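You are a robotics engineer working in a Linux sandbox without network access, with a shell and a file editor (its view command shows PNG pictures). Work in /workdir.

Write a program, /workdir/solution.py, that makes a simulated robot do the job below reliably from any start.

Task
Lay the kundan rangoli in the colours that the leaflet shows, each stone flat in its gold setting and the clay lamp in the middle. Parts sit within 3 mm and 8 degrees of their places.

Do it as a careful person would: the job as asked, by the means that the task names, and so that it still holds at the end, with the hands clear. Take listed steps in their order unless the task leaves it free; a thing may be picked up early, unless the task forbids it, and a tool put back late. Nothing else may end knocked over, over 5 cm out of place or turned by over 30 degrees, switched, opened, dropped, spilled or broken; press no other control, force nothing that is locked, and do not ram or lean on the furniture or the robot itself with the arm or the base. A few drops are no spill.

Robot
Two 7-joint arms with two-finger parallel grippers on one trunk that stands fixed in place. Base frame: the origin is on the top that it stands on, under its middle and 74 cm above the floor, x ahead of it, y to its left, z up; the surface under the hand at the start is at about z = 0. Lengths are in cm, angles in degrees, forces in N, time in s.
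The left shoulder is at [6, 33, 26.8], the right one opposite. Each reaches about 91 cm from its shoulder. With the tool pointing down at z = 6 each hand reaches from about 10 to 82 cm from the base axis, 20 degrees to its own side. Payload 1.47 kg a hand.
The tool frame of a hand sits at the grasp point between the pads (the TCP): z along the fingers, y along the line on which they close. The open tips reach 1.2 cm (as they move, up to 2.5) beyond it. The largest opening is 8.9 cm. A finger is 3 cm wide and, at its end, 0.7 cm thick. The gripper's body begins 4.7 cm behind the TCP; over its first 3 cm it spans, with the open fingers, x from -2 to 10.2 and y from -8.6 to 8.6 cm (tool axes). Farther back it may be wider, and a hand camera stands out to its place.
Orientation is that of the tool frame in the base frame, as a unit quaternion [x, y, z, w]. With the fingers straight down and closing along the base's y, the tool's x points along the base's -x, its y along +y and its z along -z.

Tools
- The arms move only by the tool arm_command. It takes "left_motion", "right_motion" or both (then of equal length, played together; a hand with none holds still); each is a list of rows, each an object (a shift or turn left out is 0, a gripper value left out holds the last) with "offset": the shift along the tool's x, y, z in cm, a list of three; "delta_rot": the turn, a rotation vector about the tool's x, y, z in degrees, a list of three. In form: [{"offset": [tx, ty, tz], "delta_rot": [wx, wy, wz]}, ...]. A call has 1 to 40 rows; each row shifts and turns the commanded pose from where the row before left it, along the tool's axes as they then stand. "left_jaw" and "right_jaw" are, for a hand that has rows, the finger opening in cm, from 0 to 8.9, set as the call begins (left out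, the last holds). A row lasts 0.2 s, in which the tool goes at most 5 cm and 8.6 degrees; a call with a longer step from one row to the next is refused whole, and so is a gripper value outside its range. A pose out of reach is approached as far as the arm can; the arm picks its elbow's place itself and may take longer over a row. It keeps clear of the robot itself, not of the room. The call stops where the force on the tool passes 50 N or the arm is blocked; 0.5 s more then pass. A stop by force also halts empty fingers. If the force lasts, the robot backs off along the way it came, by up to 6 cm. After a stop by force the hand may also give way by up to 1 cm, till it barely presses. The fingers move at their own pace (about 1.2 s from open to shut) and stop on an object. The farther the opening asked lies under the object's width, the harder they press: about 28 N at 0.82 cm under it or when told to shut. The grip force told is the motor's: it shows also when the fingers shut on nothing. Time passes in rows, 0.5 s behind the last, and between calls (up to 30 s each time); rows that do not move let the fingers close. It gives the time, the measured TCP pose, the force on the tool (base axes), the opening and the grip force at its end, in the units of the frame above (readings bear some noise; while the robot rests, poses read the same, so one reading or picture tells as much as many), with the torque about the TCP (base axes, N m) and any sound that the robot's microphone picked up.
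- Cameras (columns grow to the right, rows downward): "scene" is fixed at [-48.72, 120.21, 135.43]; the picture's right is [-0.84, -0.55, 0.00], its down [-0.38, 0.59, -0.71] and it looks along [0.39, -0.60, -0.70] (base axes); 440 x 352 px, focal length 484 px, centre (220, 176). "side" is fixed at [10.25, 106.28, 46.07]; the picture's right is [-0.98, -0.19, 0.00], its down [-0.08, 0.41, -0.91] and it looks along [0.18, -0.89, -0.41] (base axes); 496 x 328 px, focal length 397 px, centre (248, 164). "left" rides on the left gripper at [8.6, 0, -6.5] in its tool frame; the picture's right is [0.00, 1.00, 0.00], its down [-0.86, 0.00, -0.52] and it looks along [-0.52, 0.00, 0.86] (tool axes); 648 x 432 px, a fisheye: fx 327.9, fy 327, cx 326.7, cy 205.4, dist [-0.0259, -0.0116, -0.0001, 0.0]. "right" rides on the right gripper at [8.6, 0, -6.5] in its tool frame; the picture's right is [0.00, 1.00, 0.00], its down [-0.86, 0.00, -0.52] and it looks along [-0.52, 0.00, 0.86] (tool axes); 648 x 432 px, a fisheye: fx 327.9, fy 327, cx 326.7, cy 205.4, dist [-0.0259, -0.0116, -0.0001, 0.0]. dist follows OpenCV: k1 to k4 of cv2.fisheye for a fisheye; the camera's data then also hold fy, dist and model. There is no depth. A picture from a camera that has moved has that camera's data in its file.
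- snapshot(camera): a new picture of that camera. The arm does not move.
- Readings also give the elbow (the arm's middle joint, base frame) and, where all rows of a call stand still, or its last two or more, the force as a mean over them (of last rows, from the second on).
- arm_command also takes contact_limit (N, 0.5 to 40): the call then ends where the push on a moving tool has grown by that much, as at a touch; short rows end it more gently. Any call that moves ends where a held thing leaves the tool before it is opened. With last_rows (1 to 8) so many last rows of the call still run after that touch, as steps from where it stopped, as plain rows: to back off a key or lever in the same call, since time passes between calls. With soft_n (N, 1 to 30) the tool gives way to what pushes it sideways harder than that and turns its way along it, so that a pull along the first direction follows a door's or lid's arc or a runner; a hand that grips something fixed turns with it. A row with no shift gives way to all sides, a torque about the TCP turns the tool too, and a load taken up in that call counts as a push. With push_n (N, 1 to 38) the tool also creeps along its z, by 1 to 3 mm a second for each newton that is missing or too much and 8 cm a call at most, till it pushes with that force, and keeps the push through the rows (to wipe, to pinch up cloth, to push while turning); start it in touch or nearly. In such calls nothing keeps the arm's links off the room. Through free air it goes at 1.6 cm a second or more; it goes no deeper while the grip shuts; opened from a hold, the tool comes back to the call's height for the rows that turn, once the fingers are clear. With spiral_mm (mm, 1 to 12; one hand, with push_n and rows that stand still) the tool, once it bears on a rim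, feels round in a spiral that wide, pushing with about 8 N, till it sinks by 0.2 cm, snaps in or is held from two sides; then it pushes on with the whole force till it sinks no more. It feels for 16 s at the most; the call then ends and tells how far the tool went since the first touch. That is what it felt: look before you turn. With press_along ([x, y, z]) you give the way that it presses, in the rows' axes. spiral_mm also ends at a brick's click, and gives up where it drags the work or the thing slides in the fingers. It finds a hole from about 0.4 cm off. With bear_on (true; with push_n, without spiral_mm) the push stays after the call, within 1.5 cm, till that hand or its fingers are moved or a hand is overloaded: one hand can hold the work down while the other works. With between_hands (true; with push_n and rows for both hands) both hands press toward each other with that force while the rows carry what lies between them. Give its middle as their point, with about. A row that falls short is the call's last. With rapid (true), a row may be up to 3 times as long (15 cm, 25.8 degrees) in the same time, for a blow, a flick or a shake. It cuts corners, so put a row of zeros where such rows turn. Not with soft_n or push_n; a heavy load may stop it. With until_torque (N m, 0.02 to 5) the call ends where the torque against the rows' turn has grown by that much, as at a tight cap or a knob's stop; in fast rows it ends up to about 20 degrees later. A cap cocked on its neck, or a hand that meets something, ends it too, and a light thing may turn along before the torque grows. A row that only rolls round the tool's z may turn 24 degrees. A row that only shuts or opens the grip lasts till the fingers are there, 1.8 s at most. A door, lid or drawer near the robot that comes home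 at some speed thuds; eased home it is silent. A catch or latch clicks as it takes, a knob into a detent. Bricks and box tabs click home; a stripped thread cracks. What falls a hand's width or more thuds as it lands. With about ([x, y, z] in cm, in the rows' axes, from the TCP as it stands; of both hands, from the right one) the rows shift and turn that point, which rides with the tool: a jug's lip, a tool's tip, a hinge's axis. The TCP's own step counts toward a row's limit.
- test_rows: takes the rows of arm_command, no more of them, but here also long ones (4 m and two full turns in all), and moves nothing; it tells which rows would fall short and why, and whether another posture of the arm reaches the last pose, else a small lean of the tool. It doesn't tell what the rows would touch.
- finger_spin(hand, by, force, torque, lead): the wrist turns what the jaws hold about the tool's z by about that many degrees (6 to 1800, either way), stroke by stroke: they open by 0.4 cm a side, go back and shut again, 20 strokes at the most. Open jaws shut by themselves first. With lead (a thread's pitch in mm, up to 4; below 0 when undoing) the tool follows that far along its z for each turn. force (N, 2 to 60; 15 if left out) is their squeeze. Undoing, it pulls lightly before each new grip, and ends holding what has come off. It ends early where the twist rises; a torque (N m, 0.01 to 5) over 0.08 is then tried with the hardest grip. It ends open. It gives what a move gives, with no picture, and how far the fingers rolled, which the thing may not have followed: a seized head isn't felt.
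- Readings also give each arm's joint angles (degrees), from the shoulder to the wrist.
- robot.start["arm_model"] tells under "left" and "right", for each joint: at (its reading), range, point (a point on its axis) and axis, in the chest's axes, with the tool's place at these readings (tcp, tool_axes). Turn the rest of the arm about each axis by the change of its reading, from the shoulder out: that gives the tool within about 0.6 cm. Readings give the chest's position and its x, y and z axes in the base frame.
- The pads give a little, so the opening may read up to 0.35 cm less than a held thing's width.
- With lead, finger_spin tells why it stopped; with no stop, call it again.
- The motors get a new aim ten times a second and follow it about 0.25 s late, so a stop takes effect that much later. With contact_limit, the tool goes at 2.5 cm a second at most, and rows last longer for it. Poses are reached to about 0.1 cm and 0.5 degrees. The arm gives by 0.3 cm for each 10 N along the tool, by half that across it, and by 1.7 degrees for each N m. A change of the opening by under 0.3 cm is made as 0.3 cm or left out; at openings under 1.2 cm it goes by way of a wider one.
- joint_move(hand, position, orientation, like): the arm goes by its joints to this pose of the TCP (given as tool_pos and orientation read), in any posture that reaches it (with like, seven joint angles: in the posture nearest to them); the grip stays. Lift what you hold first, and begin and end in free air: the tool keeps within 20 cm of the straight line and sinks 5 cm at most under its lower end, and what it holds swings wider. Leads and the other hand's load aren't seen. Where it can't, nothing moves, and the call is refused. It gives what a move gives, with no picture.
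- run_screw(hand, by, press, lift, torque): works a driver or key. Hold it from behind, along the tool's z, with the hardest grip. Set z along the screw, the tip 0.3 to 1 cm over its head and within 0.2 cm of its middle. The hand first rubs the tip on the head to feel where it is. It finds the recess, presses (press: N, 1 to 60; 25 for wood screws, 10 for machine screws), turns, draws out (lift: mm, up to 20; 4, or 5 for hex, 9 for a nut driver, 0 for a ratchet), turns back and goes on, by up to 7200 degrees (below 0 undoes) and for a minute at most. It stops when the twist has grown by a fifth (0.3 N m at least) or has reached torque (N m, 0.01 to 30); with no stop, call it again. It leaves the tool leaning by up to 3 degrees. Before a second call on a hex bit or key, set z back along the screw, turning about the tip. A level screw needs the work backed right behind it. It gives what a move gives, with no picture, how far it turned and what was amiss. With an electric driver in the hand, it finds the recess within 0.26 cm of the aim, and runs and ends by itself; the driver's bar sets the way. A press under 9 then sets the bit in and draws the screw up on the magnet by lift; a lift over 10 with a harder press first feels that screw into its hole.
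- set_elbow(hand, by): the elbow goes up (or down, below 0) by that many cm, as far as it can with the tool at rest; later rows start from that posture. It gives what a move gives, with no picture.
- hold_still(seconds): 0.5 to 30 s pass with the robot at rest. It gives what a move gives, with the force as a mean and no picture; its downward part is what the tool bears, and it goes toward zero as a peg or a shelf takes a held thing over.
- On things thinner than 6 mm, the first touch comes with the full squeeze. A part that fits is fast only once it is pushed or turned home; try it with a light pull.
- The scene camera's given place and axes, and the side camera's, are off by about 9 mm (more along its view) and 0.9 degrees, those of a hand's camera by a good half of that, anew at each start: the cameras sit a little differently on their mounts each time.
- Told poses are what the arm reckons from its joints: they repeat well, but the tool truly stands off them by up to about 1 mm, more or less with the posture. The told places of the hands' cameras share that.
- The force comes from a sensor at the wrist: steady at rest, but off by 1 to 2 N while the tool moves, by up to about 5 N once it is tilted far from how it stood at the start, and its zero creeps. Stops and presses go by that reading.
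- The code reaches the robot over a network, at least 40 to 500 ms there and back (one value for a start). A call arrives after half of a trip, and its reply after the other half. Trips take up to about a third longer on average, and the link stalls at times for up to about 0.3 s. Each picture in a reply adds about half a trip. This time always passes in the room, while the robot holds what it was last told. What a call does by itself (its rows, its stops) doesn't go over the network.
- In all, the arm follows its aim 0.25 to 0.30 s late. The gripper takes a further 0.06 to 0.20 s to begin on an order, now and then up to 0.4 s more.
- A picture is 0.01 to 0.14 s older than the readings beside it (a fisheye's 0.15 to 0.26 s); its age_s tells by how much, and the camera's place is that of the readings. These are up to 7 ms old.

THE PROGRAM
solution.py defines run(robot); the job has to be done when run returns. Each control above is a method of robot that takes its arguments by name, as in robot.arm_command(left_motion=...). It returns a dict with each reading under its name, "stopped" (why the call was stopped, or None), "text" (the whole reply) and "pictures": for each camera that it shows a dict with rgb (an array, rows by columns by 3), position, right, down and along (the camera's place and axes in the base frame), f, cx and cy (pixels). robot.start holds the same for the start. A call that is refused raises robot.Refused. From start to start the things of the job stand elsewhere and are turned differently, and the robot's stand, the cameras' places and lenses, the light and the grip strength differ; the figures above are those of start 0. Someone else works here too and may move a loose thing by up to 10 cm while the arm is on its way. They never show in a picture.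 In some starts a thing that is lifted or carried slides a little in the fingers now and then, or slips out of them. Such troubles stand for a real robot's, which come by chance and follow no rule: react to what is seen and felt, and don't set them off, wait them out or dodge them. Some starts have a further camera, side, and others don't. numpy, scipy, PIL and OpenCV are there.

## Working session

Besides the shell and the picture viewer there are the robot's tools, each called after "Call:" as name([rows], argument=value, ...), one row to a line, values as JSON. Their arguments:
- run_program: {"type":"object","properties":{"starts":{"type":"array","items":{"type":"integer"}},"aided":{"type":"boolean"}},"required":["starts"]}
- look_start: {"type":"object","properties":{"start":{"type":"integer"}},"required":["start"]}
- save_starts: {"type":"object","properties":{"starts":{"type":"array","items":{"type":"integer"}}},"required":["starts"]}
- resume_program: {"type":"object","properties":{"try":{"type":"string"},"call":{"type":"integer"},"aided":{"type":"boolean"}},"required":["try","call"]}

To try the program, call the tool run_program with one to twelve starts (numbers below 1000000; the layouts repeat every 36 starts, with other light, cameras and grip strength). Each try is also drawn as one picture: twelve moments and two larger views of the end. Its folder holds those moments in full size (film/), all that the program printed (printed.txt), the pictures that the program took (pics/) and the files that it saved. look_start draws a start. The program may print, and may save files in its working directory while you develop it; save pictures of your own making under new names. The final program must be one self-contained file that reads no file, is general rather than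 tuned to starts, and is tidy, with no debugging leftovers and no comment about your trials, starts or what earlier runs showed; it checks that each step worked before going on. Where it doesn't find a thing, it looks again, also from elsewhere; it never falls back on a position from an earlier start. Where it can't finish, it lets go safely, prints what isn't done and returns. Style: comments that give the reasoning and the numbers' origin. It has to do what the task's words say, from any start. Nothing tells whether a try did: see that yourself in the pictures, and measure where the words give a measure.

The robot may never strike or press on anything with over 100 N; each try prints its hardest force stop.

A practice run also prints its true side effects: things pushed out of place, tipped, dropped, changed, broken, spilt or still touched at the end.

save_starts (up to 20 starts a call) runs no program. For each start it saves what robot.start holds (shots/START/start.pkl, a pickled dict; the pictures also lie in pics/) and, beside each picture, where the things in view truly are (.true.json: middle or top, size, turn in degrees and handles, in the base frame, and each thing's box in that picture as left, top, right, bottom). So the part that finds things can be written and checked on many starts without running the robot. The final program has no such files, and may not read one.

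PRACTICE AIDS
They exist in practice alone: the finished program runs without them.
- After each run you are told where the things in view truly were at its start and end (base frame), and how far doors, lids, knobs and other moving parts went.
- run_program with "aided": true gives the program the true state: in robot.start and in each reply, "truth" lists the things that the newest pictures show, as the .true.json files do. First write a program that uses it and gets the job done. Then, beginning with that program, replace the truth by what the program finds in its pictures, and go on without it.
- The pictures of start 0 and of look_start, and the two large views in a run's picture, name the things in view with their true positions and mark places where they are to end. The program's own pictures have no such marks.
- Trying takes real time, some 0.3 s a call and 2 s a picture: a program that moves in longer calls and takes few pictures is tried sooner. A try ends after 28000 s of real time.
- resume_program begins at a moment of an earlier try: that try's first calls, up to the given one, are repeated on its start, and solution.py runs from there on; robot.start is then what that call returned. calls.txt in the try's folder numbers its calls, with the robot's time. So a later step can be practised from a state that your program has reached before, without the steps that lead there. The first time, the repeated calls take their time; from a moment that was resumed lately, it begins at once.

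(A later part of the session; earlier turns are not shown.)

Call:
run_program(starts=[0,7], aided=true)

```text
start 0: the program ran to its end; ended at 140 s after 64 calls; force stops 0; side effects: none; picture: runs/008_start0/film.png
truly, at the start (base frame, cm): drop stone middle [28.4, -4.1, 1.9], turned 23.0 degrees; drop stone middle [24.8, 51.5, 1.9], turned 56.0 degrees; drop stone middle [39.3, -23.0, 1.9], turned 114.0 degrees; drop stone middle [29.2, 58.9, 1.6], turned -22.0 degrees; drop stone middle [21.6, 37.3, 1.9], turned -111.0 degrees; drop stone middle [37.3, 37.1, 1.9], turned -171.0 degrees; diamond stone middle [24.5, -30.7, 1.0], turned 73.0 degrees; diamond stone middle [15.1, 8.3, 1.0], turned 11.0 degrees; diamond stone middle [9.1, -13.4, 1.0], turned -102.0 degrees; diamond stone middle [22.2, 59.1, 1.4], turned -154.0 degrees; diamond stone middle [50.1, 52.1, 1.9], turned -91.0 degrees; diamond stone middle [49.0, -18.6, 1.9], turned -1.0 degrees; octagon stone middle [50.6, -13.2, 1.9], turned 147.0 degrees; octagon stone middle [26.8, -23.1, 1.9], turned 26.0 degrees; octagon stone middle [46.2, 43.7, 1.9], turned -38.0 degrees; octagon stone middle [30.3, 38.6, 1.9], turned -98.0 degrees
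truly, at the end (base frame, cm): drop stone middle [28.4, -4.1, 1.9], turned 23.0 degrees; drop stone middle [24.8, 51.5, 1.9], turned 56.0 degrees; drop stone middle [39.3, -23.0, 1.9], turned 114.0 degrees; drop stone middle [29.2, 58.9, 1.6], turned -22.0 degrees; drop stone middle [21.6, 37.3, 1.9], turned -111.0 degrees; drop stone middle [37.3, 37.1, 1.9], turned -171.0 degrees; diamond stone middle [24.5, -30.7, 1.0], turned 73.0 degrees; diamond stone middle [15.1, 8.3, 1.0], turned 11.0 degrees; diamond stone middle [9.1, -13.4, 1.0], turned -102.0 degrees; diamond stone middle [22.2, 59.1, 1.4], turned -154.0 degrees; diamond stone middle [50.1, 52.1, 1.9], turned -91.0 degrees; diamond stone middle [49.0, -18.6, 1.9], turned -1.0 degrees; octagon stone middle [50.6, -13.2, 1.9], turned 147.0 degrees; octagon stone middle [26.8, -23.1, 1.9], turned 26.0 degrees; octagon stone middle [46.2, 43.7, 1.9], turned -38.0 degrees; octagon stone middle [30.3, 38.6, 1.9], turned -98.0 degrees
Setback: the blue diamond is no longer where it was
Setback: what was taken for a yellow octagon does not fit one
Traceback (most recent call last):
  File "solution.py", line 1919, in run
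    try: _run(_R(robot))
         ~~~~^^^^^^^^^^^
  File "solution.py", line 1817, in run
    job.work()
    ~~~~~~~~^^
  File "solution.py", line 1809, in work
    self.do_step(shape)
    ~~~~~~~~~~~~^^^^^^^
  File "solution.py", line 1799, in do_step
    elif not self.attempt(self.handle, part, part.tint in wanted):
             ~~~~~~~~~~~~^^^^^^^^^^^^^^^^^^^^^^^^^^^^^^^^^^^^^^^^
  File "solution.py", line 1765, in attempt
    step(*arguments)
    ~~~~^^^^^^^^^^^^
  File "solution.py", line 1870, in g
    c = time.process_time(); r = f(*a, **k)
                                 ~^^^^^^^^^
  File "solution.py", line 1755, in handle
    self.take(part, views, hand, grasp, posture)
    ~~~~~~~~~^^^^^^^^^^^^^^^^^^^^^^^^^^^^^^^^^^^
  File "solution.py", line 1575, in take
    self.parts.remove(part)
    ~~~~~~~~~~~~~~~~~^^^^^^
ValueError: list.remove(x): x not in list
laid 0 real 112

start 7: the program ran to its end; ended at 3799 s after 2061 calls; force stops 0; side effects: none; picture: runs/008_start7/film.png
truly, at the start (base frame, cm): drop stone middle [50.5, -22.5, 1.9], turned -124.0 degrees; drop stone middle [48.3, 46.3, 1.9], turned -155.0 degrees; drop stone middle [39.0, -40.0, 1.0], turned 162.0 degrees; drop stone middle [38.0, 50.0, 1.0], turned -138.0 degrees; drop stone middle [12.6, 0.8, 1.0], turned -179.0 degrees; drop stone middle [27.8, 42.7, 1.9], turned 170.0 degrees; diamond stone middle [9.7, -8.5, 1.0], turned -71.0 degrees; diamond stone middle [49.0, -29.6, 1.9], turned 76.0 degrees; diamond stone middle [16.4, -29.2, 1.0], turned -143.0 degrees; diamond stone middle [20.6, 35.6, 1.9], turned 99.0 degrees; diamond stone middle [46.1, 32.5, 1.9], turned -152.0 degrees; diamond stone middle [31.6, -41.0, 1.0], turned -65.0 degrees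; octagon stone middle [36.5, -13.0, 1.9], turned -5.0 degrees; octagon stone middle [41.4, -31.5, 1.9], turned -4.0 degrees; octagon stone middle [31.6, 54.0, 1.0], turned -25.0 degrees; octagon stone middle [15.6, 24.5, 1.0], turned 150.0 degrees
truly, at the end (base frame, cm): drop stone middle [34.5, 0.1, 2.8], turned -89.0 degrees; drop stone middle [28.5, 3.5, 2.8], turned -150.0 degrees; drop stone middle [28.4, 10.5, 2.8], turned 150.0 degrees; drop stone middle [23.5, 24.7, 1.9], turned -135.0 degrees; drop stone middle [40.5, 10.5, 2.8], turned 30.0 degrees; drop stone middle [34.5, 13.9, 2.8], turned 90.0 degrees; diamond stone middle [23.7, 7.0, 2.8], turned 180.0 degrees; diamond stone middle [29.1, 16.2, 2.8], turned 121.0 degrees; diamond stone middle [39.8, -2.3, 2.8], turned 120.0 degrees; diamond stone middle [45.2, 7.0, 2.8], turned 180.0 degrees; diamond stone middle [39.8, 16.3, 2.8], turned 60.0 degrees; diamond stone middle [29.2, -2.3, 2.8], turned 60.0 degrees; octagon stone middle [23.8, 13.1, 2.8], turned 104.0 degrees; octagon stone middle [36.8, -13.4, 1.9], turned -82.0 degrees; octagon stone middle [45.2, 13.2, 2.8], turned -15.0 degrees; octagon stone middle [23.8, 0.9, 2.8], turned 30.0 degrees
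what was taken for a yellow octagon does not fit one
Setback: what was taken for a yellow octagon does not fit one
Setback: what was taken for a yellow octagon does not fit one
Setback: what was taken for a yellow octagon does not fit one
Setback: what was taken for a yellow octagon does not fit one
Setback: what was taken for a yellow octagon does not fit one
Setback: what was taken for a yellow octagon does not fit one
Setback: what was taken for a yellow octagon does not fit one
Setback: what was taken for a yellow octagon does not fit one
Setback: what was taken for a yellow octagon does not fit one
Setback: the yellow octagon is not where it was measured
Setback: what was taken for a yellow octagon does not fit one
Setback: what was taken for a yellow octagon does not fit one
Setback: what was taken for a yellow octagon does not fit one
Setback: what was taken for a yellow octagon does not fit one
Setback: what was taken for a yellow octagon does not fit one
Setback: what was taken for a yellow octagon does not fit one
Setback: what was taken for a yellow octagon does not fit one
Setback: what was taken for a yellow octagon does not fit one
Setback: what was taken for a yellow octagon does not fit one
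Setback: what was taken for a yellow octagon does not fit one
Setback: what was taken for a yellow octagon does not fit one
Setback: what was taken for a yellow octagon does not fit one
Setback: what was taken for a yellow octagon does not fit one
Setback: what was taken for a yellow octagon does not fit one
Setback: what was taken for a yellow octagon does not fit one
Setback: what was taken for a yellow octagon does not fit one
Setback: what was taken for a yellow octagon does not fit one
Setback: what was taken for a yellow octagon does not fit one
Setback: what was taken for a yellow octagon does not fit one
Setback: what was taken for a yellow octagon does not fit one
Setback: what was taken for a yellow octagon does not fit one
Setback: what was taken for a yellow octagon does not fit one
Setback: what was taken for a yellow octagon does not fit one
Setback: the orange diamond is not flat in its setting
Not done: the clay lamp at 0 degrees
Not done: the green drop at 330 degrees
Not done: the orange diamond at 0 degrees
Not done: the pink octagon at 90 degrees
Not done: the pink octagon at 330 degrees
Not done: the yellow octagon at 30 degrees
Not done: the yellow octagon at 150 degrees
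Not done: the yellow octagon at 270 degrees
laid 11 real 3038
```

```bash
cd /workdir && cut -c1-200 runs/008_start0/log.txt | sed -n 24,70p; echo ------; grep -v "arm_command\|  plate " runs/008_start7/log.txt | cut -c1-170 | sed -n 24,130p
```

```text
[  46  100]   part blue [34.11 27.22  2.86] 2 53
[  46  100] == handle blue diamond [34.11 27.22  2.86] setbacks 0 seen 2 False
[  49  106]   gone blue diamond [34.11 27.22  2.86]
[  49  106]   !! SETBACK the blue diamond is no longer where it was
[  49  106] == handle yellow octagon [36.43 11.85  2.86] setbacks 0 seen 1 False
[  53  114]   lying yellow [51, 53] [36.54 12.79  3.03] tilt 89.1 yaw -30.1 False score 0.16 cpu 0.2 
[  55  118]   lying yellow [51, 53, 55] [36.46 12.96  2.85] tilt 92.5 yaw 67.8 False score 0.02 cpu 0.3 
[  55  118]   !! SETBACK what was taken for a yellow octagon does not fit one
[  55  118] == handle clay lamp [ 31.19 -15.98   2.05] setbacks 0 seen 3 True
[  60  130]   lying clay [58, 60] [ 31.13 -15.69   2.13] tilt 0.1 yaw 0.8 True score 0.86 cpu 0.3 
[  60  130]   grasp right straight tool [ 31.13 -15.69   4.71] tilt 0 open 6.3 cost 13 q [  30.  -19.    4.  160.    2.   39. -138.] cpu 1.5
[  62  134]   refit 62 [ 31.11 -15.68   2.15] tilt 0.1 yaw 1.3 
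[  62  134]   gone clay lamp [ 31.11 -15.68   2.15]
[  63  139]     arm_command right at [ 31.11 -15.71   4.72] w 6.26 F [-0.1, -0.1, 0.1]   
[  64  139]   refit 64 [ 31.13 -15.68   2.14] tilt 0.2 yaw 2.1 
[  64  139] END laid 0 loose [('green', array([37.68, 36.96,  1.9 ])), ('green', array([24.75, 51.22,  1.9 ])), ('green', array([29.3 , 59.13,  1.  ])), ('orange', array([22.35, 59.09,  1.  ])), ('blu
------
[  46   81]   part red [ 50.77 -21.88   1.9 ] 1 37
[  46   81] == handle clay lamp [ 25.85 -16.44   2.05] setbacks 0 seen 4 True
[  48   84]   gone clay lamp [ 25.86 -16.74   2.05]
[  48   84]   !! SETBACK the clay lamp is no longer where it was
[  48   84]   search clay
[  50   86]   new part clay lamp [ 25.69 -16.8    2.05] 32
[  50   86] == handle clay lamp [ 25.69 -16.8    2.05] setbacks 0 seen 1 True
[  52   88]   gone clay lamp [ 25.59 -16.78   2.05]
[  52   88]   !! SETBACK the clay lamp is no longer where it was
[  52   88]   search clay
[  54   89]   new part clay lamp [ 25.69 -16.79   2.05] 32
[  54   89] == handle clay lamp [ 25.69 -16.79   2.05] setbacks 0 seen 1 True
[  56   91]   gone clay lamp [ 25.64 -16.77   2.05]
[  56   91]   !! SETBACK the clay lamp is no longer where it was
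[  56   91]   search clay
[  58   93]   new part clay lamp [ 25.64 -16.77   2.05] 32
[  58   93] == handle clay lamp [ 25.64 -16.77   2.05] setbacks 0 seen 1 True
[  62   98]   gone clay lamp [ 25.4  -16.7    2.05]
[  62   98]   !! SETBACK the clay lamp is no longer where it was
[  62   98]   search clay
[  64  100]   new part clay lamp [ 25.44 -16.6    2.05] 27
[  64  100]   new part blue diamond [-11.26   5.59   1.  ] 51
[  64  100]   gone clay lamp [ 25.44 -16.6    2.05]
[  66  103]   new part clay lamp [ 25.6  -16.     2.05] 27
[  66  103] == handle clay lamp [ 25.6  -16.     2.05] setbacks 0 seen 1 True
[  68  105]   gone clay lamp [ 25.27 -16.15   2.05]
[  68  105]   !! SETBACK the clay lamp is no longer where it was
[  68  105]   search clay
[  70  107]   new part clay lamp [ 25.41 -16.5    2.05] 27
[  70  107]   gone clay lamp [ 25.41 -16.5    2.05]
[  72  109]   new part clay lamp [ 25.3  -16.36   2.05] 29
[  72  109]   gone clay lamp [ 25.3  -16.36   2.05]
[  74  112]   new part clay lamp [ 25.61 -15.95   2.05] 28
[  74  112] == handle clay lamp [ 25.61 -15.95   2.05] setbacks 0 seen 1 True
[  76  114]   gone clay lamp [ 25.23 -16.19   2.05]
[  76  114]   !! SETBACK the clay lamp is no longer where it was
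[  76  114]   search clay
[  78  116]   new part clay lamp [ 25.47 -16.53   2.05] 27
[  78  116]   gone clay lamp [ 25.47 -16.53   2.05]
[  80  118]   new part clay lamp [ 25.34 -16.35   2.05] 29
[  80  118]   gone clay lamp [ 25.34 -16.35   2.05]
[  82  120]   new part clay lamp [ 25.61 -15.97   2.05] 28
[  82  120] == handle clay lamp [ 25.61 -15.97   2.05] setbacks 0 seen 1 True
[  84  123]   gone clay lamp [ 25.28 -16.17   2.05]
[  84  123]   !! SETBACK the clay lamp is no longer where it was
[  84  123]   search clay
[  86  125]   new part clay lamp [ 25.44 -16.54   2.05] 27
[  86  125]   gone clay lamp [ 25.44 -16.54   2.05]
[  88  127]   new part clay lamp [ 25.34 -16.32   2.05] 29
[  88  127]   gone clay lamp [ 25.34 -16.32   2.05]
[  90  129]   new part clay lamp [ 25.66 -15.99   2.05] 28
[  90  129] == handle clay lamp [ 25.66 -15.99   2.05] setbacks 0 seen 1 True
[  92  132]   gone clay lamp [ 25.3  -16.19   2.05]
[  92  132]   !! SETBACK the clay lamp is no longer where it was
[  92  132] == handle red drop [12.68  1.03  1.  ] setbacks 0 seen 16 True
[  96  137]   new part clay lamp [ 25.58 -16.48   2.05] 35
[  96  137]   new part yellow octagon [27.66  7.25  2.86] 21
[  96  137]   new part yellow octagon [36.    2.72  2.86] 27
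[  96  137]   new part yellow octagon [30.94  3.19  2.86] 24
[  96  137]   lying red [94, 96] [12.56  0.9   1.04] tilt 0.0 yaw -178.6 True score 0.76 cpu 0.5 TRUE d=[-0.04  0.1   0.04] yaw -179.0 tilt 0
[  96  137]   grasp right straight tool [13.19  0.92  3.36] tilt 16 open 4.4 cost 36 q [ 70.  -7.   1. 147.  21.  47.  54.] cpu 0.1
[  98  140]   refit 98 [12.6   0.9   1.08] tilt 0.1 yaw -179.0 TRUE d=[0.   0.1  0.08] yaw -179.0 tilt 0
[ 100  144]   refit 100 [12.63  0.88  1.07] tilt 0.2 yaw -179.0 TRUE d=[0.03 0.08 0.07] yaw -179.0 tilt 0
[ 104  154]   held 104  d [0.07 0.   0.01] score 0.82 world [40.52 10.41  8.33] tilt 0.3 yaw 29.8 TRUE slide(tool) [0.13 0.14 0.02] yaw 30.0 tilt 0
[ 106  157]   held 106  d [0.07 0.01 0.01] score 0.73 world [40.56 10.43  3.8 ] tilt 0.2 yaw 30.2 TRUE slide(tool) [0.11 0.1  0.1 ] yaw 30.0 tilt 1
[ 109  164]   seated 109 red drop 30 off [-0.07 -0.01 -0.  ] turn 0.6 score 0.71 TRUE d=[ 0.09 -0.03  0.06] yaw 30.0 tilt 0
[ 109  164] == handle yellow octagon [36.    2.72  2.86] setbacks 0 seen 1 False
[ 113  170]   lying yellow [111, 113] None False score 0.00 cpu 0.0 
[ 115  176]   lying yellow [111, 113, 115] [36.67  2.39  2.9 ] tilt 85.3 yaw 94.9 False score 0.02 cpu 0.3 
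[ 117  178]   lying yellow [113, 115, 117] None False score 0.00 cpu 0.0 
[ 117  178]   !! SETBACK what was taken for a yellow octagon does not fit one
[ 117  178] == handle yellow octagon [30.94  3.19  2.86] setbacks 0 seen 1 False
[ 121  186]   lying yellow [119, 121] None False score 0.00 cpu 0.0 
[ 123  188]   gone yellow octagon [30.97  2.9   2.86]
[ 123  188]   !! SETBACK the yellow octagon is no longer where it was
[ 123  188] == handle yellow octagon [27.66  7.25  2.86] setbacks 0 seen 1 False
[ 128  199]   lying yellow [126, 128] None False score 0.00 cpu 0.0 
[ 130  204]   lying yellow [126, 128, 130] None False score 0.00 cpu 0.0 
[ 132  207]   new part yellow octagon [31.35 11.19  2.86] 18
[ 132  207]   lying yellow [128, 130, 132] [28.67  8.8   3.54] tilt 135.6 yaw -147.4 False score 0.20 cpu 0.3 
[ 132  207]   !! SETBACK what was taken for a yellow octagon does not fit one
[ 132  207] == handle yellow octagon [31.35 11.19  2.86] setbacks 0 seen 1 False
[ 136  212]   lying yellow [134, 136] [31.4  12.63  3.  ] tilt 10.1 yaw 8.7 False score 0.13 cpu 0.2 
[ 138  216]   lying yellow [134, 136, 138] [31.63 12.38  2.88] tilt 90.3 yaw -63.0 False score 0.06 cpu 0.3 
[ 140  220]   lying yellow [136, 138, 140] [30.32 11.62  3.01] tilt 137.3 yaw -86.3 False score 0.09 cpu 0.2 
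[ 140  220]   !! SETBACK what was taken for a yellow octagon does not fit one
[ 140  220] == handle green drop [27.91 42.66  1.9 ] setbacks 0 seen 3 True
[ 144  227]   lying green [142, 144] [27.67 42.72  1.91] tilt 0.1 yaw 169.4 True score 0.74 cpu 0.5 TRUE d=[-0.13  0.02  0.01] yaw 170.0 tilt 0
[ 144  227]   grasp left straight tool [28.63 42.55  4.11] tilt 8 open 4.4 cost 25 q [-18. -28.  -2. 165.  -6.  50. -26.] cpu 0.1
[ 146  230]   refit 146 [27.68 42.73  1.93] tilt 0.1 yaw 169.4 TRUE d=[-0.12  0.03  0.03] yaw 170.0 tilt 0
[ 148  234]   refit 148 [27.7  42.72  1.92] tilt 0.3 yaw 169.4 TRUE d=[-0.1   0.02  0.02] yaw 170.0 tilt 0
[ 151  240]   held 151  d [-0.04  0.01  0.  ] score 0.75 world [34.57 14.22  8.4 ] tilt 0.1 yaw 90.1 TRUE slide(tool) [ 0.09 -0.02  0.09] yaw 90.0 tilt 0
[ 153  244]   held 153  d [ 0.03  0.01 -0.  ] score 0.59 world [34.44 13.69  3.8 ] tilt 0.2 yaw 90.0 TRUE slide(tool) [ 0.02 -0.05  0.  ] yaw 90.0 tilt 0
[ 156  251]   seated 156 green drop 90 off [-0.02 -0.06 -0.  ] turn 1.2 score 0.70 TRUE d=[0.08 0.05 0.06] yaw 90.0 tilt 0
[ 156  251] == handle green drop [48.42 46.42  1.9 ] setbacks 0 seen 6 True
[ 160  256]   lying green [158, 160] [48.24 46.27  1.88] tilt 0.0 yaw -155.7 True score 0.75 cpu 0.5 TRUE d=[-0.06 -0.03 -0.02] yaw -155.0 tilt 0
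[ 160  256]   grasp left straight tool [48.82 46.53  3.9 ] tilt 0 open 4.4 cost 13 q [-12.   7.  -5. 131.   1.  41.   6.] cpu 0.1
[ 162  259]   refit 162 [48.23 46.28  1.9 ] tilt 0.1 yaw -155.6 TRUE d=[-0.07 -0.02  0.  ] yaw -155.0 tilt 0
[ 164  263]   refit 164 [48.27 46.31  1.94] tilt 0.3 yaw -155.6 TRUE d=[-0.03  0.01  0.04] yaw -155.0 tilt 0
[ 167  270]   held 167  d [-0.06  0.01  0.  ] score 0.74 world [28.48  3.45  8.41] tilt 0.1 yaw -150.0 TRUE slide(tool) [-0.02 -0.03  0.11] yaw -150.0 tilt 0
[ 169  273]   held 169  d [-0.01  0.01  0.  ] score 0.61 world [28.46  3.67  3.82] tilt 0.1 yaw -150.1 TRUE slide(tool) [0.04 0.   0.12] yaw -150.0 tilt 0
[ 172  280]   seated 172 green drop 210 off [ 0.04 -0.02 -0.  ] turn 0.2 score 0.66 TRUE d=[0.04 0.04 0.06] yaw -150.0 tilt 0
[ 172  280] == handle green drop [38.7  51.18  1.  ] setbacks 0 seen 8 True
[ 176  286]   lying green [174, 176] [37.88 49.9   0.94] tilt 0.0 yaw -137.7 True score 0.71 cpu 0.5 TRUE d=[-0.12 -0.1  -0.06] yaw -138.0 tilt 0
[ 176  286]   lying yellow [174, 176] [31.49 54.04  0.95] tilt 0.1 yaw 21.1 True score 0.73 cpu 0.2 TRUE d=[-0.11  0.04 -0.05] yaw -25.0 tilt 0
[ 176  286]   !! SETBACK no free grasp on the green drop
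[ 176  286] == handle green drop [37.88 49.9   0.94] setbacks 1 seen 10 True
```

```bash
cd /workdir && grep -v "  plate \|yellow\|clay\|refit\|arm_command.*F \[[^]]*\] *$" runs/008_start7/log.txt | cut -c1-175 | sed -n '58,400p' | grep -v "  held .* d \[.* score 0.[6-9]" | head -150
```

```text
[ 199  327]   put aside
[ 203  336]     arm_command left at [27.82 26.59  5.14] w 3.27 F [-0.7, 0.9, 3.4] STOP:stopped in row 23 (left hand): the force on the tool changed  
[ 204  340] == handle green drop [25.63 26.58  4.57] setbacks 0 seen 5 True
[ 206  343]   new part green drop [23.4  24.85  1.9 ] 22
[ 208  348]   lying green [206, 208] [23.4  24.74  1.91] tilt 179.1 yaw -135.2 False score 0.84 cpu 0.4 TRUE d=[-0.1   0.04  0.01] yaw -135.0 tilt 180
[ 208  348]   lying green [206, 208] [23.4  24.74  1.91] tilt 179.0 yaw -135.2 False score 0.84 cpu 0.3 TRUE d=[-0.1   0.04  0.01] yaw -135.0 tilt 180
[ 208  348]   !! SETBACK no free grasp on the green drop
[ 208  348] == handle green drop [23.4  24.74  1.91] setbacks 0 seen 2 True
[ 212  356]   lying green [210, 212] [23.37 24.72  1.91] tilt 178.4 yaw -134.8 False score 0.82 cpu 0.4 TRUE d=[-0.13  0.02  0.01] yaw -135.0 tilt 180
[ 212  356]   !! SETBACK no free grasp on the green drop
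[ 212  356] == handle green drop [23.4  24.74  1.91] setbacks 1 seen 6 True
[ 216  364]   lying green [214, 216] [23.4  24.71  1.9 ] tilt 178.3 yaw -134.7 False score 0.80 cpu 0.4 TRUE d=[-0.1   0.01  0.  ] yaw -135.0 tilt 180
[ 216  364]   !! SETBACK no free grasp on the green drop
[ 216  364] == handle green drop [23.37 24.72  1.91] setbacks 1 seen 3 True
[ 220  371]   lying green [218, 220] [23.39 24.7   1.9 ] tilt 179.0 yaw -134.6 False score 0.83 cpu 0.4 TRUE d=[-0.11  0.    0.  ] yaw -135.0 tilt 180
[ 220  371]   !! SETBACK no free grasp on the green drop
[ 220  371] == handle red drop [ 50.45 -22.08   1.9 ] setbacks 0 seen 6 True
[ 225  382]   lying red [223, 225] [ 50.56 -22.56   1.97] tilt 0.1 yaw -124.4 True score 0.80 cpu 0.4 TRUE d=[ 0.06 -0.06  0.07] yaw -124.0 tilt 0
[ 225  382]   lying orange [223, 225] [ 49.03 -29.59   1.92] tilt 0.1 yaw 75.3 True score 0.74 cpu 0.2 TRUE d=[0.03 0.01 0.02] yaw 76.0 tilt 0
[ 225  382]   grasp right straight tool [ 50.92 -22.03   3.99] tilt 0 open 4.4 cost 13 q [ 35.  10. -22. 129.   6.  42. 134.] cpu 0.1
[ 235  400]     arm_command right at [34.6   0.71  5.16] w 3.27 F [0.3, 0.4, 0.4] STOP:stopped in row 11 (right hand): the force on the tool change  
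[ 235  400]   !! SETBACK the red drop stands on the rim
[ 235  400]   put aside
[ 239  410]     arm_command right at [ 45.79 -11.23   3.98] w 3.27 F [0.4, 0.7, 0.6] STOP:stopped in row 24 (right hand): the force on the tool change  
[ 240  414] == handle red drop [ 39.21 -40.     1.  ] setbacks 0 seen 12 True
[ 244  420]   lying red [242, 244] [ 39.   -40.03   1.02] tilt 0.0 yaw 161.6 True score 0.73 cpu 0.4 TRUE d=[-0.   -0.03  0.02] yaw 162.0 tilt 0
[ 244  420]   lying orange [242, 244] [ 31.63 -40.97   1.  ] tilt 0.1 yaw 114.3 True score 0.75 cpu 0.2 TRUE d=[0.03 0.03 0.  ] yaw -65.0 tilt 0
[ 244  420]   grasp right straight tool [ 39.6  -40.23   3.04] tilt 0 open 4.4 cost 13 q [-13. -11.   1. 153.   0.  39.   6.] cpu 0.1
[ 254  441]     arm_command right at [29.13 10.14  4.95] w 3.27 F [0.0, 0.7, 0.8] STOP:stopped in row 13 (right hand): the force on the tool change  
[ 256  445]   seated 256 red drop 150 off [-0.03  0.02 -0.  ] turn 0.1 score 0.74 TRUE d=[ 0.15 -0.01  0.06] yaw 150.0 tilt 0
[ 256  445] == handle red drop [ 45.47 -11.78   1.98] setbacks 1 seen 9 True
[ 259  451]     joint_move right at [44.48 -9.95 10.85] w 4.2 F [0.1, 0.9, 0.4]   OFF 9
[ 260  451]   lying red [258, 260] [ 45.34 -11.82   1.94] tilt 0.1 yaw -119.5 True score 0.85 cpu 0.4 TRUE d=[ 0.04 -0.02  0.04] yaw -120.0 tilt 0
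[ 260  451]   grasp right straight tool [ 45.66 -11.26   3.96] tilt 0 open 4.4 cost 13 q [ 17.   8.  12. 131.  -2.  42. 150.] cpu 0.1
[ 270  473]     arm_command right at [34.58  0.73  5.18] w 3.27 F [0.1, 0.2, -0.1] STOP:stopped in row 11 (right hand): the force on the tool change  
[ 270  473]   !! SETBACK the red drop stands on the rim
[ 270  473]   put aside
[ 274  482]     arm_command right at [ 45.7  -11.12   4.01] w 3.27 F [-0.1, 0.7, 0.8] STOP:stopped in row 24 (right hand): the force on the tool change  
[ 275  485] == handle red drop [ 45.37 -11.68   1.98] setbacks 2 seen 12 True
[ 276  488]     joint_move right at [ 46.33 -13.32  10.92] w 4.2 F [0.0, 0.7, 0.4]   OFF 8
[ 279  492]   lying red [277, 279] [ 45.33 -11.67   1.93] tilt 0.1 yaw -119.1 True score 0.84 cpu 0.4 TRUE d=[ 0.03 -0.07  0.03] yaw -120.0 tilt 0
[ 279  492]   grasp right straight tool [ 45.65 -11.11   3.95] tilt 0 open 4.4 cost 13 q [ 16.   8.  13. 131.  -3.  42. 150.] cpu 0.1
[ 289  515]     arm_command right at [34.63  0.73  5.13] w 3.33 F [0.3, 0.7, -0.1] STOP:stopped in row 11 (right hand): the force on the tool change  
[ 291  518]   seated 291 red drop 270 off [-0.01 -0.03 -0.  ] turn 0.9 score 0.76 TRUE d=[ 0.06 -0.05  0.06] yaw -89.0 tilt 0
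[ 291  518] == handle green drop [23.39 24.7   1.9 ] setbacks 2 seen 4 True
[ 296  529]   lying green [294, 296] [23.38 24.72  1.9 ] tilt 178.4 yaw -134.9 False score 0.80 cpu 0.4 TRUE d=[-0.12  0.02 -0.  ] yaw -135.0 tilt 180
[ 296  529]   !! SETBACK no free grasp on the green drop
[ 296  529] == handle green drop [23.4  24.71  1.9 ] setbacks 2 seen 12 True
[ 300  536]   lying green [298, 300] [23.38 24.72  1.9 ] tilt 178.5 yaw -134.8 False score 0.81 cpu 0.4 TRUE d=[-0.12  0.02 -0.  ] yaw -135.0 tilt 180
[ 300  536]   !! SETBACK no free grasp on the green drop
[ 300  536] == handle green drop [23.38 24.72  1.9 ] setbacks 3 seen 13 True
[ 304  544]   lying green [302, 304] [23.39 24.7   1.89] tilt 178.8 yaw -134.7 False score 0.81 cpu 0.4 TRUE d=[-0.11 -0.   -0.01] yaw -135.0 tilt 180
[ 304  544]   !! SETBACK no free grasp on the green drop
[ 304  544] == handle green drop [23.38 24.72  1.9 ] setbacks 3 seen 5 True
[ 308  551]   lying green [306, 308] [23.38 24.71  1.89] tilt 178.9 yaw -134.7 False score 0.80 cpu 0.4 TRUE d=[-0.12  0.01 -0.01] yaw -135.0 tilt 180
[ 308  551]   !! SETBACK no free grasp on the green drop
[ 308  551] == handle green drop [23.39 24.7   1.89] setbacks 4 seen 15 True
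[ 312  559]   lying green [310, 312] [23.38 24.71  1.89] tilt 178.8 yaw -134.7 False score 0.80 cpu 0.4 TRUE d=[-0.12  0.01 -0.01] yaw -135.0 tilt 180
[ 312  559]   !! SETBACK no free grasp on the green drop
[ 312  559] == handle green drop [23.38 24.71  1.89] setbacks 4 seen 8 True
[ 316  566]   lying green [314, 316] [23.38 24.71  1.9 ] tilt 178.6 yaw -134.8 False score 0.80 cpu 0.4 TRUE d=[-0.12  0.01 -0.  ] yaw -135.0 tilt 180
[ 316  566]   !! SETBACK no free grasp on the green drop
[ 316  566] == handle green drop [23.38 24.71  1.9 ] setbacks 5 seen 10 True
[ 320  573]   lying green [318, 320] [23.37 24.71  1.89] tilt 178.8 yaw -134.7 False score 0.79 cpu 0.5 TRUE d=[-0.13  0.01 -0.01] yaw -135.0 tilt 180
[ 320  573]   !! SETBACK no free grasp on the green drop
[ 320  573] == handle green drop [23.38 24.71  1.89] setbacks 5 seen 16 True
[ 324  581]   lying green [322, 324] [23.37 24.7   1.89] tilt 178.8 yaw -134.7 False score 0.81 cpu 0.4 TRUE d=[-0.13  0.   -0.01] yaw -135.0 tilt 180
[ 324  581]   !! SETBACK no free grasp on the green drop
[ 324  581] == handle green drop [23.37 24.71  1.89] setbacks 6 seen 12 True
[ 328  588]   lying green [326, 328] [23.37 24.7   1.89] tilt 179.2 yaw -134.7 False score 0.80 cpu 0.5 TRUE d=[-0.13  0.   -0.01] yaw -135.0 tilt 180
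[ 328  588]   !! SETBACK no free grasp on the green drop
[ 328  588] == handle green drop [23.37 24.7   1.89] setbacks 6 seen 18 True
[ 332  596]   lying green [330, 332] [23.4  24.71  1.9 ] tilt 178.4 yaw -134.7 False score 0.79 cpu 0.5 TRUE d=[-0.1   0.01 -0.  ] yaw -135.0 tilt 180
[ 332  596]   !! SETBACK no free grasp on the green drop
[ 332  596] == handle green drop [23.4  24.71  1.9 ] setbacks 7 seen 18 True
[ 336  603]   lying green [334, 336] [23.39 24.71  1.89] tilt 178.7 yaw -134.7 False score 0.80 cpu 0.4 TRUE d=[-0.11  0.01 -0.01] yaw -135.0 tilt 180
[ 336  603]   !! SETBACK no free grasp on the green drop
[ 336  603] == handle green drop [23.37 24.7   1.89] setbacks 7 seen 16 True
[ 340  611]   lying green [338, 340] [23.4  24.71  1.91] tilt 179.0 yaw -134.7 False score 0.81 cpu 0.5 TRUE d=[-0.1   0.01  0.01] yaw -135.0 tilt 180
[ 340  611]   !! SETBACK no free grasp on the green drop
[ 340  611] == handle green drop [23.4  24.71  1.91] setbacks 8 seen 16 True
[ 344  618]   lying green [342, 344] [23.38 24.7   1.91] tilt 178.6 yaw -134.7 False score 0.82 cpu 0.5 TRUE d=[-0.12  0.    0.01] yaw -135.0 tilt 180
[ 344  618]   !! SETBACK no free grasp on the green drop
[ 344  618] == handle green drop [23.39 24.71  1.89] setbacks 8 seen 23 True
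[ 348  626]   lying green [346, 348] [23.37 24.7   1.9 ] tilt 178.5 yaw -134.8 False score 0.80 cpu 0.5 TRUE d=[-0.13 -0.    0.  ] yaw -135.0 tilt 180
[ 348  626]   !! SETBACK no free grasp on the green drop
[ 348  626] == handle green drop [23.38 24.7   1.91] setbacks 9 seen 17 True
[ 352  633]   lying green [350, 352] [23.37 24.7   1.91] tilt 178.6 yaw -134.7 False score 0.81 cpu 0.5 TRUE d=[-0.13  0.    0.01] yaw -135.0 tilt 180
[ 352  633]   !! SETBACK no free grasp on the green drop
[ 352  633] == handle green drop [23.37 24.7   1.9 ] setbacks 9 seen 25 True
[ 356  641]   lying green [354, 356] [23.37 24.71  1.9 ] tilt 178.4 yaw -134.8 False score 0.80 cpu 0.5 TRUE d=[-0.13  0.01  0.  ] yaw -135.0 tilt 180
[ 356  641]   !! SETBACK no free grasp on the green drop
[ 356  641] == handle green drop [23.37 24.7   1.91] setbacks 10 seen 21 True
[ 360  648]   lying green [358, 360] [23.37 24.7   1.89] tilt 178.3 yaw -134.7 False score 0.79 cpu 0.5 TRUE d=[-0.13  0.   -0.01] yaw -135.0 tilt 180
[ 360  648]   !! SETBACK no free grasp on the green drop
[ 360  648] == handle green drop [23.37 24.71  1.9 ] setbacks 10 seen 27 True
[ 364  656]   lying green [362, 364] [23.37 24.7   1.9 ] tilt 178.6 yaw -134.7 False score 0.81 cpu 0.5 TRUE d=[-0.13  0.   -0.  ] yaw -135.0 tilt 180
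[ 364  656]   !! SETBACK no free grasp on the green drop
[ 364  656] == handle green drop [23.37 24.7   1.89] setbacks 11 seen 21 True
[ 368  664]   lying green [366, 368] [23.37 24.69  1.89] tilt 178.9 yaw -134.6 False score 0.81 cpu 0.5 TRUE d=[-0.13 -0.01 -0.01] yaw -135.0 tilt 180
[ 368  664]   !! SETBACK no free grasp on the green drop
[ 368  664] == handle green drop [23.37 24.7   1.9 ] setbacks 11 seen 30 True
[ 372  671]   lying green [370, 372] [23.36 24.71  1.89] tilt 178.6 yaw -134.6 False score 0.78 cpu 0.4 TRUE d=[-0.14  0.01 -0.01] yaw -135.0 tilt 180
[ 372  671]   !! SETBACK no free grasp on the green drop
[ 372  671] == handle green drop [23.37 24.69  1.89] setbacks 12 seen 22 True
[ 376  679]   lying green [374, 376] [23.37 24.71  1.88] tilt 178.6 yaw -134.7 False score 0.79 cpu 0.5 TRUE d=[-0.13  0.01 -0.02] yaw -135.0 tilt 180
[ 376  679]   !! SETBACK no free grasp on the green drop
[ 376  679] == handle green drop [23.36 24.71  1.89] setbacks 12 seen 34 True
[ 380  686]   lying green [378, 380] [23.38 24.7   1.9 ] tilt 178.9 yaw -134.7 False score 0.83 cpu 0.5 TRUE d=[-0.12  0.   -0.  ] yaw -135.0 tilt 180
[ 380  686]   !! SETBACK no free grasp on the green drop
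[ 380  686] == handle blue diamond [45.79 31.24  1.95] setbacks 0 seen 68 True
[ 384  693]   lying blue [382, 384] [45.82 31.2   1.95] tilt 0.1 yaw 171.9 True score 0.78 cpu 0.2 TRUE d=[-0.08 -0.    0.05] yaw 173.0 tilt 0
[ 384  693]   grasp left straight tool [45.82 31.2   4.01] tilt 0 open 3.6 cost 13 q [ 24.  -2. -21. 142.  -1.  39. 142.] cpu 0.2
[ 385  699]     joint_move left at [45.8  31.2  10.03] w 4.2 F [0.4, 0.0, -0.3]   OFF 18
[ 391  710]   held 391  d [-0.02  0.03  0.  ] score 0.52 world [39.89 16.21  8.36] tilt 0.2 yaw 60.0 TRUE slide(tool) [-0.01  0.04  0.17] yaw 60.0 tilt 0
[ 394  716]     arm_command left at [39.82 16.3   4.95] w 2.52 F [0.7, -0.2, 0.0] STOP:stopped in row 12 (left hand): the force on the tool changed  
[ 396  720]   seated 396 blue diamond 60 off [-0.01  0.02 -0.  ] turn 0.3 score 0.83 TRUE d=[ 0.14 -0.02  0.06] yaw 60.0 tilt 0
[ 396  720] == handle orange diamond [20.63 35.6   1.9 ] setbacks 0 seen 38 True
[ 400  730]   lying orange [398, 400] [20.5  35.57  1.89] tilt 0.1 yaw 99.7 True score 0.82 cpu 0.2 TRUE d=[-0.1  -0.03 -0.01] yaw 99.0 tilt 0
[ 400  730]   grasp left straight tool [20.5  35.56  3.95] tilt 0 open 3.6 cost 13 q [ 35. -27. -32. 162. 159. -43. -26.] cpu 0.2
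[ 406  743]     REFUSED joint_move it found no way there; nothing moved [  36.6    10.17   -3.06  126.46    0.84   43.4  -114.  ]
[ 407  743]     REFUSED joint_move it found no way there; nothing moved [ 36.05  -9.07 -17.63 144.43  79.67  -0.35 -69.9 ]
[ 409  745]     REFUSED joint_move it found no way there; nothing moved [ 36.05  -9.07 -17.63 144.43  79.67  -0.35 -69.9 ]
[ 416  759]     arm_command left at [45.11  6.93  4.99] w 2.52 F [0.6, -0.5, -0.6] STOP:stopped in row 12 (left hand): the force on the tool changed  
[ 418  762]   seated 418 orange diamond 0 off [-0.04 -0.    0.  ] turn 1.1 score 0.50 TRUE d=[ 0.09 -0.01  0.06] yaw 180.0 tilt 0
[ 418  762] == handle blue diamond [-11.26   5.59   1.  ] setbacks 0 seen 4 True
[ 419  769]     joint_move left at [20.46 12.62 69.48] w 3.51 F [3.7, -0.7, -3.7]   OFF 226
[ 420  776]     joint_move left at [-18.3   19.56  73.14] w 3.51 F [3.4, 1.0, -0.9]   OFF 126
[ 423  781]   gone blue diamond [-11.17  -4.85   1.  ]
[ 423  781]   gone blue diamond [-11.26   5.59   1.  ]
[ 423  781]   !! SETBACK the blue diamond is no longer where it was
[ 423  781] == handle blue diamond [-7.56 -3.05  1.  ] setbacks 0 seen 1 True
[ 425  784]   gone blue diamond [-7.56 -3.05  1.  ]
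[ 425  784]   !! SETBACK the blue diamond is no longer where it was
[ 425  784] == handle blue diamond [ 9.76 -8.45  1.  ] setbacks 0 seen 32 True
[ 426  788]     joint_move left at [-30.42   6.1   47.39] w 3.51 F [3.1, -0.9, -2.8]   OFF 15
[ 433  803]   lying blue [430, 433] [ 9.65 -8.49  1.01] tilt 0.1 yaw 109.1 True score 0.86 cpu 0.2 TRUE d=[-0.05  0.01  0.01] yaw -71.0 tilt 0
[ 433  803]   grasp right straight tool [ 9.65 -8.49  3.07] tilt 0 open 3.6 cost 13 q [  99.  -36.  -21.  170.  -17.   46. -162.] cpu 0.1
[ 435  806]   new part orange diamond [ 23.99 -16.68   1.9 ] 22
[ 440  817]   held 440  d [ 0.01  0.01 -0.  ] score 0.59 world [23.91  7.04  8.38] tilt 0.2 yaw 0.4 TRUE slide(tool) [ 0.08 -0.09  0.08] yaw -180.0 tilt 0
[ 443  824]     arm_command right at [23.85  6.98  4.87] w 2.52 F [0.2, 0.9, 0.0] STOP:stopped in row 13 (right hand): the force on the tool change  
[ 445  827]   seated 445 blue diamond 180 off [-0.   -0.03 -0.  ] turn 0.6 score 0.83 TRUE d=[0.15 0.02 0.06] yaw 180.0 tilt 0
[ 445  827] == handle blue diamond [ 16.53 -29.16   1.  ] setbacks 0 seen 28 True
[ 449  837]   lying blue [447, 449] [ 16.36 -29.16   1.03] tilt 0.1 yaw 38.2 True score 0.78 cpu 0.2 TRUE d=[-0.04  0.04  0.03] yaw -143.0 tilt 0
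[ 449  837]   grasp right straight tool [ 16.7  -29.13   3.26] tilt 8 open 3.6 cost 26 q [  77.  -32.  -45.  164.  157.  -49. -130.] cpu 0.1
[ 452  847]     arm_command right at [ 16.7  -29.2    7.91] w 3.51 F [0.3, 0.8, -0.2]  ["right hand out of reach, approached as far as the arm can: row 7 (row 7: the arm would
[ 453  847]   !! SETBACK the fingers did not get down to the blue diamond
[ 454  848] == handle orange diamond [ 31.63 -40.97   1.  ] setbacks 0 seen 15 True
[ 458  855]   lying orange [456, 458] [ 31.65 -40.99   1.04] tilt 0.1 yaw 115.4 True score 0.82 cpu 0.2 TRUE d=[0.05 0.01 0.04] yaw -65.0 tilt 0
[ 458  855]   grasp right straight tool [ 31.65 -40.99   3.1 ] tilt 0 open 3.6 cost 13 q [-18. -28.   0. 167.   0.  42.  14.] cpu 0.1
```

```bash
cd /workdir && L=runs/008_start7/log.txt; awk -F'[][]' '{split($2,a," "); if(a[1]>=176&&a[1]<=204)print}' $L | grep -v yellow | cut -c1-210; echo; grep -F "[ 452" $L; echo; awk -F'[][]' '{split($2,a," "); if(a[1]>=228&&a[1]<=256)print}' $L | grep -v yellow | cut -c1-190; echo; grep SETBACK $L | cut -c26- | sort | uniq -c | sort -rn
```

```text
[ 176  286]   lying green [174, 176] [37.88 49.9   0.94] tilt 0.0 yaw -137.7 True score 0.71 cpu 0.5 TRUE d=[-0.12 -0.1  -0.06] yaw -138.0 tilt 0
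[ 176  286]   !! SETBACK no free grasp on the green drop
[ 176  286] == handle green drop [37.88 49.9   0.94] setbacks 1 seen 10 True
[ 180  292]   lying green [178, 180] [37.87 49.98  0.99] tilt 0.0 yaw -138.3 True score 0.76 cpu 0.4 TRUE d=[-0.13 -0.02 -0.01] yaw -138.0 tilt 0
[ 180  292]   grasp left straight tool [38.9  50.89  3.35] tilt 16 open 4.4 cost 44 q [  6.   6. -36. 132.   7.  59.   6.] cpu 0.1
[ 182  295]   refit 182 [37.89 49.97  1.  ] tilt 0.0 yaw -138.3 TRUE d=[-0.11 -0.03 -0.  ] yaw -138.0 tilt 0
[ 183  299]     arm_command left at [38.89 50.77  3.4 ] w 4.2 F [0.4, -0.1, 0.3]   
[ 184  299]   refit 184 [37.91 49.98  1.01] tilt 0.1 yaw -138.3 TRUE d=[-0.09 -0.02  0.01] yaw -138.0 tilt 0
[ 185  303]     arm_command left at [38.82 50.88 10.82] w 3.27 F [0.6, -0.2, -0.2]   
[ 186  306]     joint_move left at [46.45 32.58 12.26] w 2.4 F [0.6, -0.9, 0.2] STOP:stopped (left hand): the held thing left the tool; the comma ['stopped (left hand): the held thing left the tool; the command
[ 186  306]   !! SETBACK the arm did not arrive: stopped (left hand): the held thing left the tool; the commanded pose is now the measured one
[ 186  306]   put aside
[ 186  306]   !! SETBACK the green drop is not in the fingers
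[ 188  307]   new part green drop [48.34 38.78  1.9 ] 27
[ 190  309] == handle green drop [48.21 38.36  1.9 ] setbacks 0 seen 2 True
[ 194  316]   lying green [192, 194] [47.98 38.6   1.9 ] tilt 179.8 yaw 176.3 False score 0.83 cpu 0.4 TRUE d=[-0.02  0.   -0.  ] yaw 177.0 tilt 180
[ 194  316]   lying blue [192, 194] [45.79 31.24  1.95] tilt 0.0 yaw 173.4 True score 0.68 cpu 0.2 TRUE d=[-0.11  0.04  0.05] yaw 173.0 tilt 0
[ 194  316]   grasp left ASIDE tool [47.73 38.62  4.09] tilt 24 open 4.4 cost 135 q [  9.  -5. -14. 157.  25.   6. -34.] cpu 0.1
[ 196  319]   refit 196 [47.95 38.62  1.88] tilt 179.6 yaw 176.2 TRUE d=[-0.05  0.02 -0.02] yaw 177.0 tilt 180
[ 197  323]     arm_command left at [47.78 38.72  4.12] w 4.41 F [1.4, -0.8, -1.2]   
[ 198  323]   refit 198 [47.95 38.61  1.88] tilt 179.3 yaw 176.7 TRUE d=[-0.05  0.01 -0.02] yaw 177.0 tilt 180
[ 199  327]     arm_command left at [47.73 38.67 10.65] w 3.27 F [1.2, -1.0, -1.6]   
[ 199  327]   put aside
[ 203  336]     arm_command left at [27.82 26.59  5.14] w 3.27 F [-0.7, 0.9, 3.4] STOP:stopped in row 23 (left hand): the force on the tool changed  
[ 204  340]     arm_command left at [27.87 26.58 12.98] w 4.2 F [0.2, 1.2, 3.3]   
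[ 204  340] == handle green drop [25.63 26.58  4.57] setbacks 0 seen 5 True

[ 452  847]     arm_command right at [ 16.7  -29.2    7.91] w 3.51 F [0.3, 0.8, -0.2]  ["right hand out of reach, approached as far as the arm can: row 7 (row 7: the arm would meet the robot's body; short by 0.4 cm and 0.0 degrees)"] 

[ 228  388]     arm_command right at [ 50.96 -22.09   3.95] w 4.2 F [0.0, 0.6, 0.2]   
[ 229  388]   refit 229 [ 50.58 -22.56   1.96] tilt 0.1 yaw -124.2 TRUE d=[ 0.08 -0.06  0.06] yaw -124.0 tilt 0
[ 230  392]     arm_command right at [ 50.97 -22.1   10.53] w 3.27 F [-0.4, 0.7, 0.1]   
[ 232  394]   held 232  d [0.06 0.01 0.01] score 0.65 world [34.52  0.    8.48] tilt 0.2 yaw -90.0 TRUE slide(tool) [0.06 0.03 0.09] yaw -90.0 tilt 0
[ 232  394]   plate 232 (array([ 0.05, -0.01,  0.05]), array([ 0.15, -0.01, -0.03]))
[ 233  397]     arm_command right at [34.72  0.66  5.73] w 3.27 F [-0.2, 1.0, 0.0]   
[ 234  397]   held 234  d [0.1  0.01 0.  ] score 0.69 world [34.64 -0.04  3.71] tilt 0.2 yaw -90.0 TRUE slide(tool) [0.05 0.05 0.12] yaw -90.0 tilt 0
[ 234  397]   plate 234 (array([-0.05, -0.02,  0.06]), array([ 0.16, -0.01,  0.01]))
[ 235  400]     arm_command right at [34.6   0.71  5.16] w 3.27 F [0.3, 0.4, 0.4] STOP:stopped in row 11 (right hand): the force on the tool change  
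[ 235  400]   !! SETBACK the red drop stands on the rim
[ 235  400]   put aside
[ 239  410]     arm_command right at [ 45.79 -11.23   3.98] w 3.27 F [0.4, 0.7, 0.6] STOP:stopped in row 24 (right hand): the force on the tool change  
[ 240  414]     arm_command right at [ 45.81 -11.36   9.88] w 4.32 F [0.1, 0.6, 0.1]   
[ 240  414] == handle red drop [ 39.21 -40.     1.  ] setbacks 0 seen 12 True
[ 244  420]   lying red [242, 244] [ 39.   -40.03   1.02] tilt 0.0 yaw 161.6 True score 0.73 cpu 0.4 TRUE d=[-0.   -0.03  0.02] yaw 162.0 tilt 0
[ 244  420]   lying orange [242, 244] [ 31.63 -40.97   1.  ] tilt 0.1 yaw 114.3 True score 0.75 cpu 0.2 TRUE d=[0.03 0.03 0.  ] yaw -65.0 tilt 0
[ 244  420]   grasp right straight tool [ 39.6  -40.23   3.04] tilt 0 open 4.4 cost 13 q [-13. -11.   1. 153.   0.  39.   6.] cpu 0.1
[ 246  423]   refit 246 [ 38.99 -40.05   1.06] tilt 0.1 yaw 161.6 TRUE d=[-0.01 -0.05  0.06] yaw 162.0 tilt 0
[ 247  428]     arm_command right at [ 39.64 -40.28   3.12] w 4.32 F [-0.1, 0.7, 0.3]   
[ 248  428]   refit 248 [ 39.   -40.07   1.08] tilt 0.1 yaw 161.5 TRUE d=[-0.   -0.07  0.08] yaw 162.0 tilt 0
[ 249  432]     arm_command right at [ 39.59 -40.32  10.5 ] w 3.27 F [0.0, 0.7, 0.2]   
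[ 251  434]   held 251  d [-0.02  0.03  0.  ] score 0.67 world [28.49 10.46  8.37] tilt 0.1 yaw 150.2 TRUE slide(tool) [-0.11  0.03  0.07] yaw 150.0 tilt 0
[ 251  434]   plate 251 (array([0.01, 0.  , 0.04]), array([0.22, 0.06, 0.05]))
[ 252  438]     arm_command right at [29.24 10.12  5.95] w 3.27 F [-0.1, 0.7, 0.3]   
[ 253  438]   held 253  d [ 0.02  0.02 -0.  ] score 0.69 world [28.63 10.46  3.89] tilt 0.6 yaw 149.6 TRUE slide(tool) [-0.11  0.05  0.09] yaw 150.0 tilt 1
[ 253  438]   plate 253 (array([ 0.02, -0.01,  0.02]), array([0.2 , 0.08, 0.02]))
[ 254  441]     arm_command right at [29.13 10.14  4.95] w 3.27 F [0.0, 0.7, 0.8] STOP:stopped in row 13 (right hand): the force on the tool change  
[ 255  445]     arm_command right at [29.15 10.16  9.98] w 4.2 F [-0.3, 0.6, 0.2]   
[ 256  445]   plate 256 (array([0.01, 0.01, 0.  ]), array([0.17, 0.1 , 0.06]))
[ 256  445]   seated 256 red drop 150 off [-0.03  0.02 -0.  ] turn 0.1 score 0.74 TRUE d=[ 0.15 -0.01  0.06] yaw 150.0 tilt 0
[ 256  445] == handle red drop [ 45.47 -11.78   1.98] setbacks 1 seen 9 True

    107 what was taken for a yellow octagon does not fit one
     65 no free grasp on the green drop
     13 what was taken for a pink octagon does not fit one
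      9 the clay lamp is no longer where it was
      7 the yellow octagon is not where it was measured
      3 the fingers did not get down to the blue diamond
      3 something is in the way over the setting
      2 the yellow octagon stands on the rim
      2 the red drop stands on the rim
      2 the blue diamond is no longer where it was
      1 the yellow octagon is not in the fingers
      1 the yellow octagon is no longer where it was
      1 the yellow octagon has moved in the fingers
      1 the pink octagon stands on the rim
      1 the orange diamond is not in the fingers
      1 the orange diamond is not flat in its setting
      1 the green drop is not in the fingers
      1 the arm did not arrive: stopped (right hand): the held thing left the tool; the commanded pose is now the measured one
      1 the arm did not arrive: stopped (left hand): the held thing left the tool; the commanded pose is now the measured one
```

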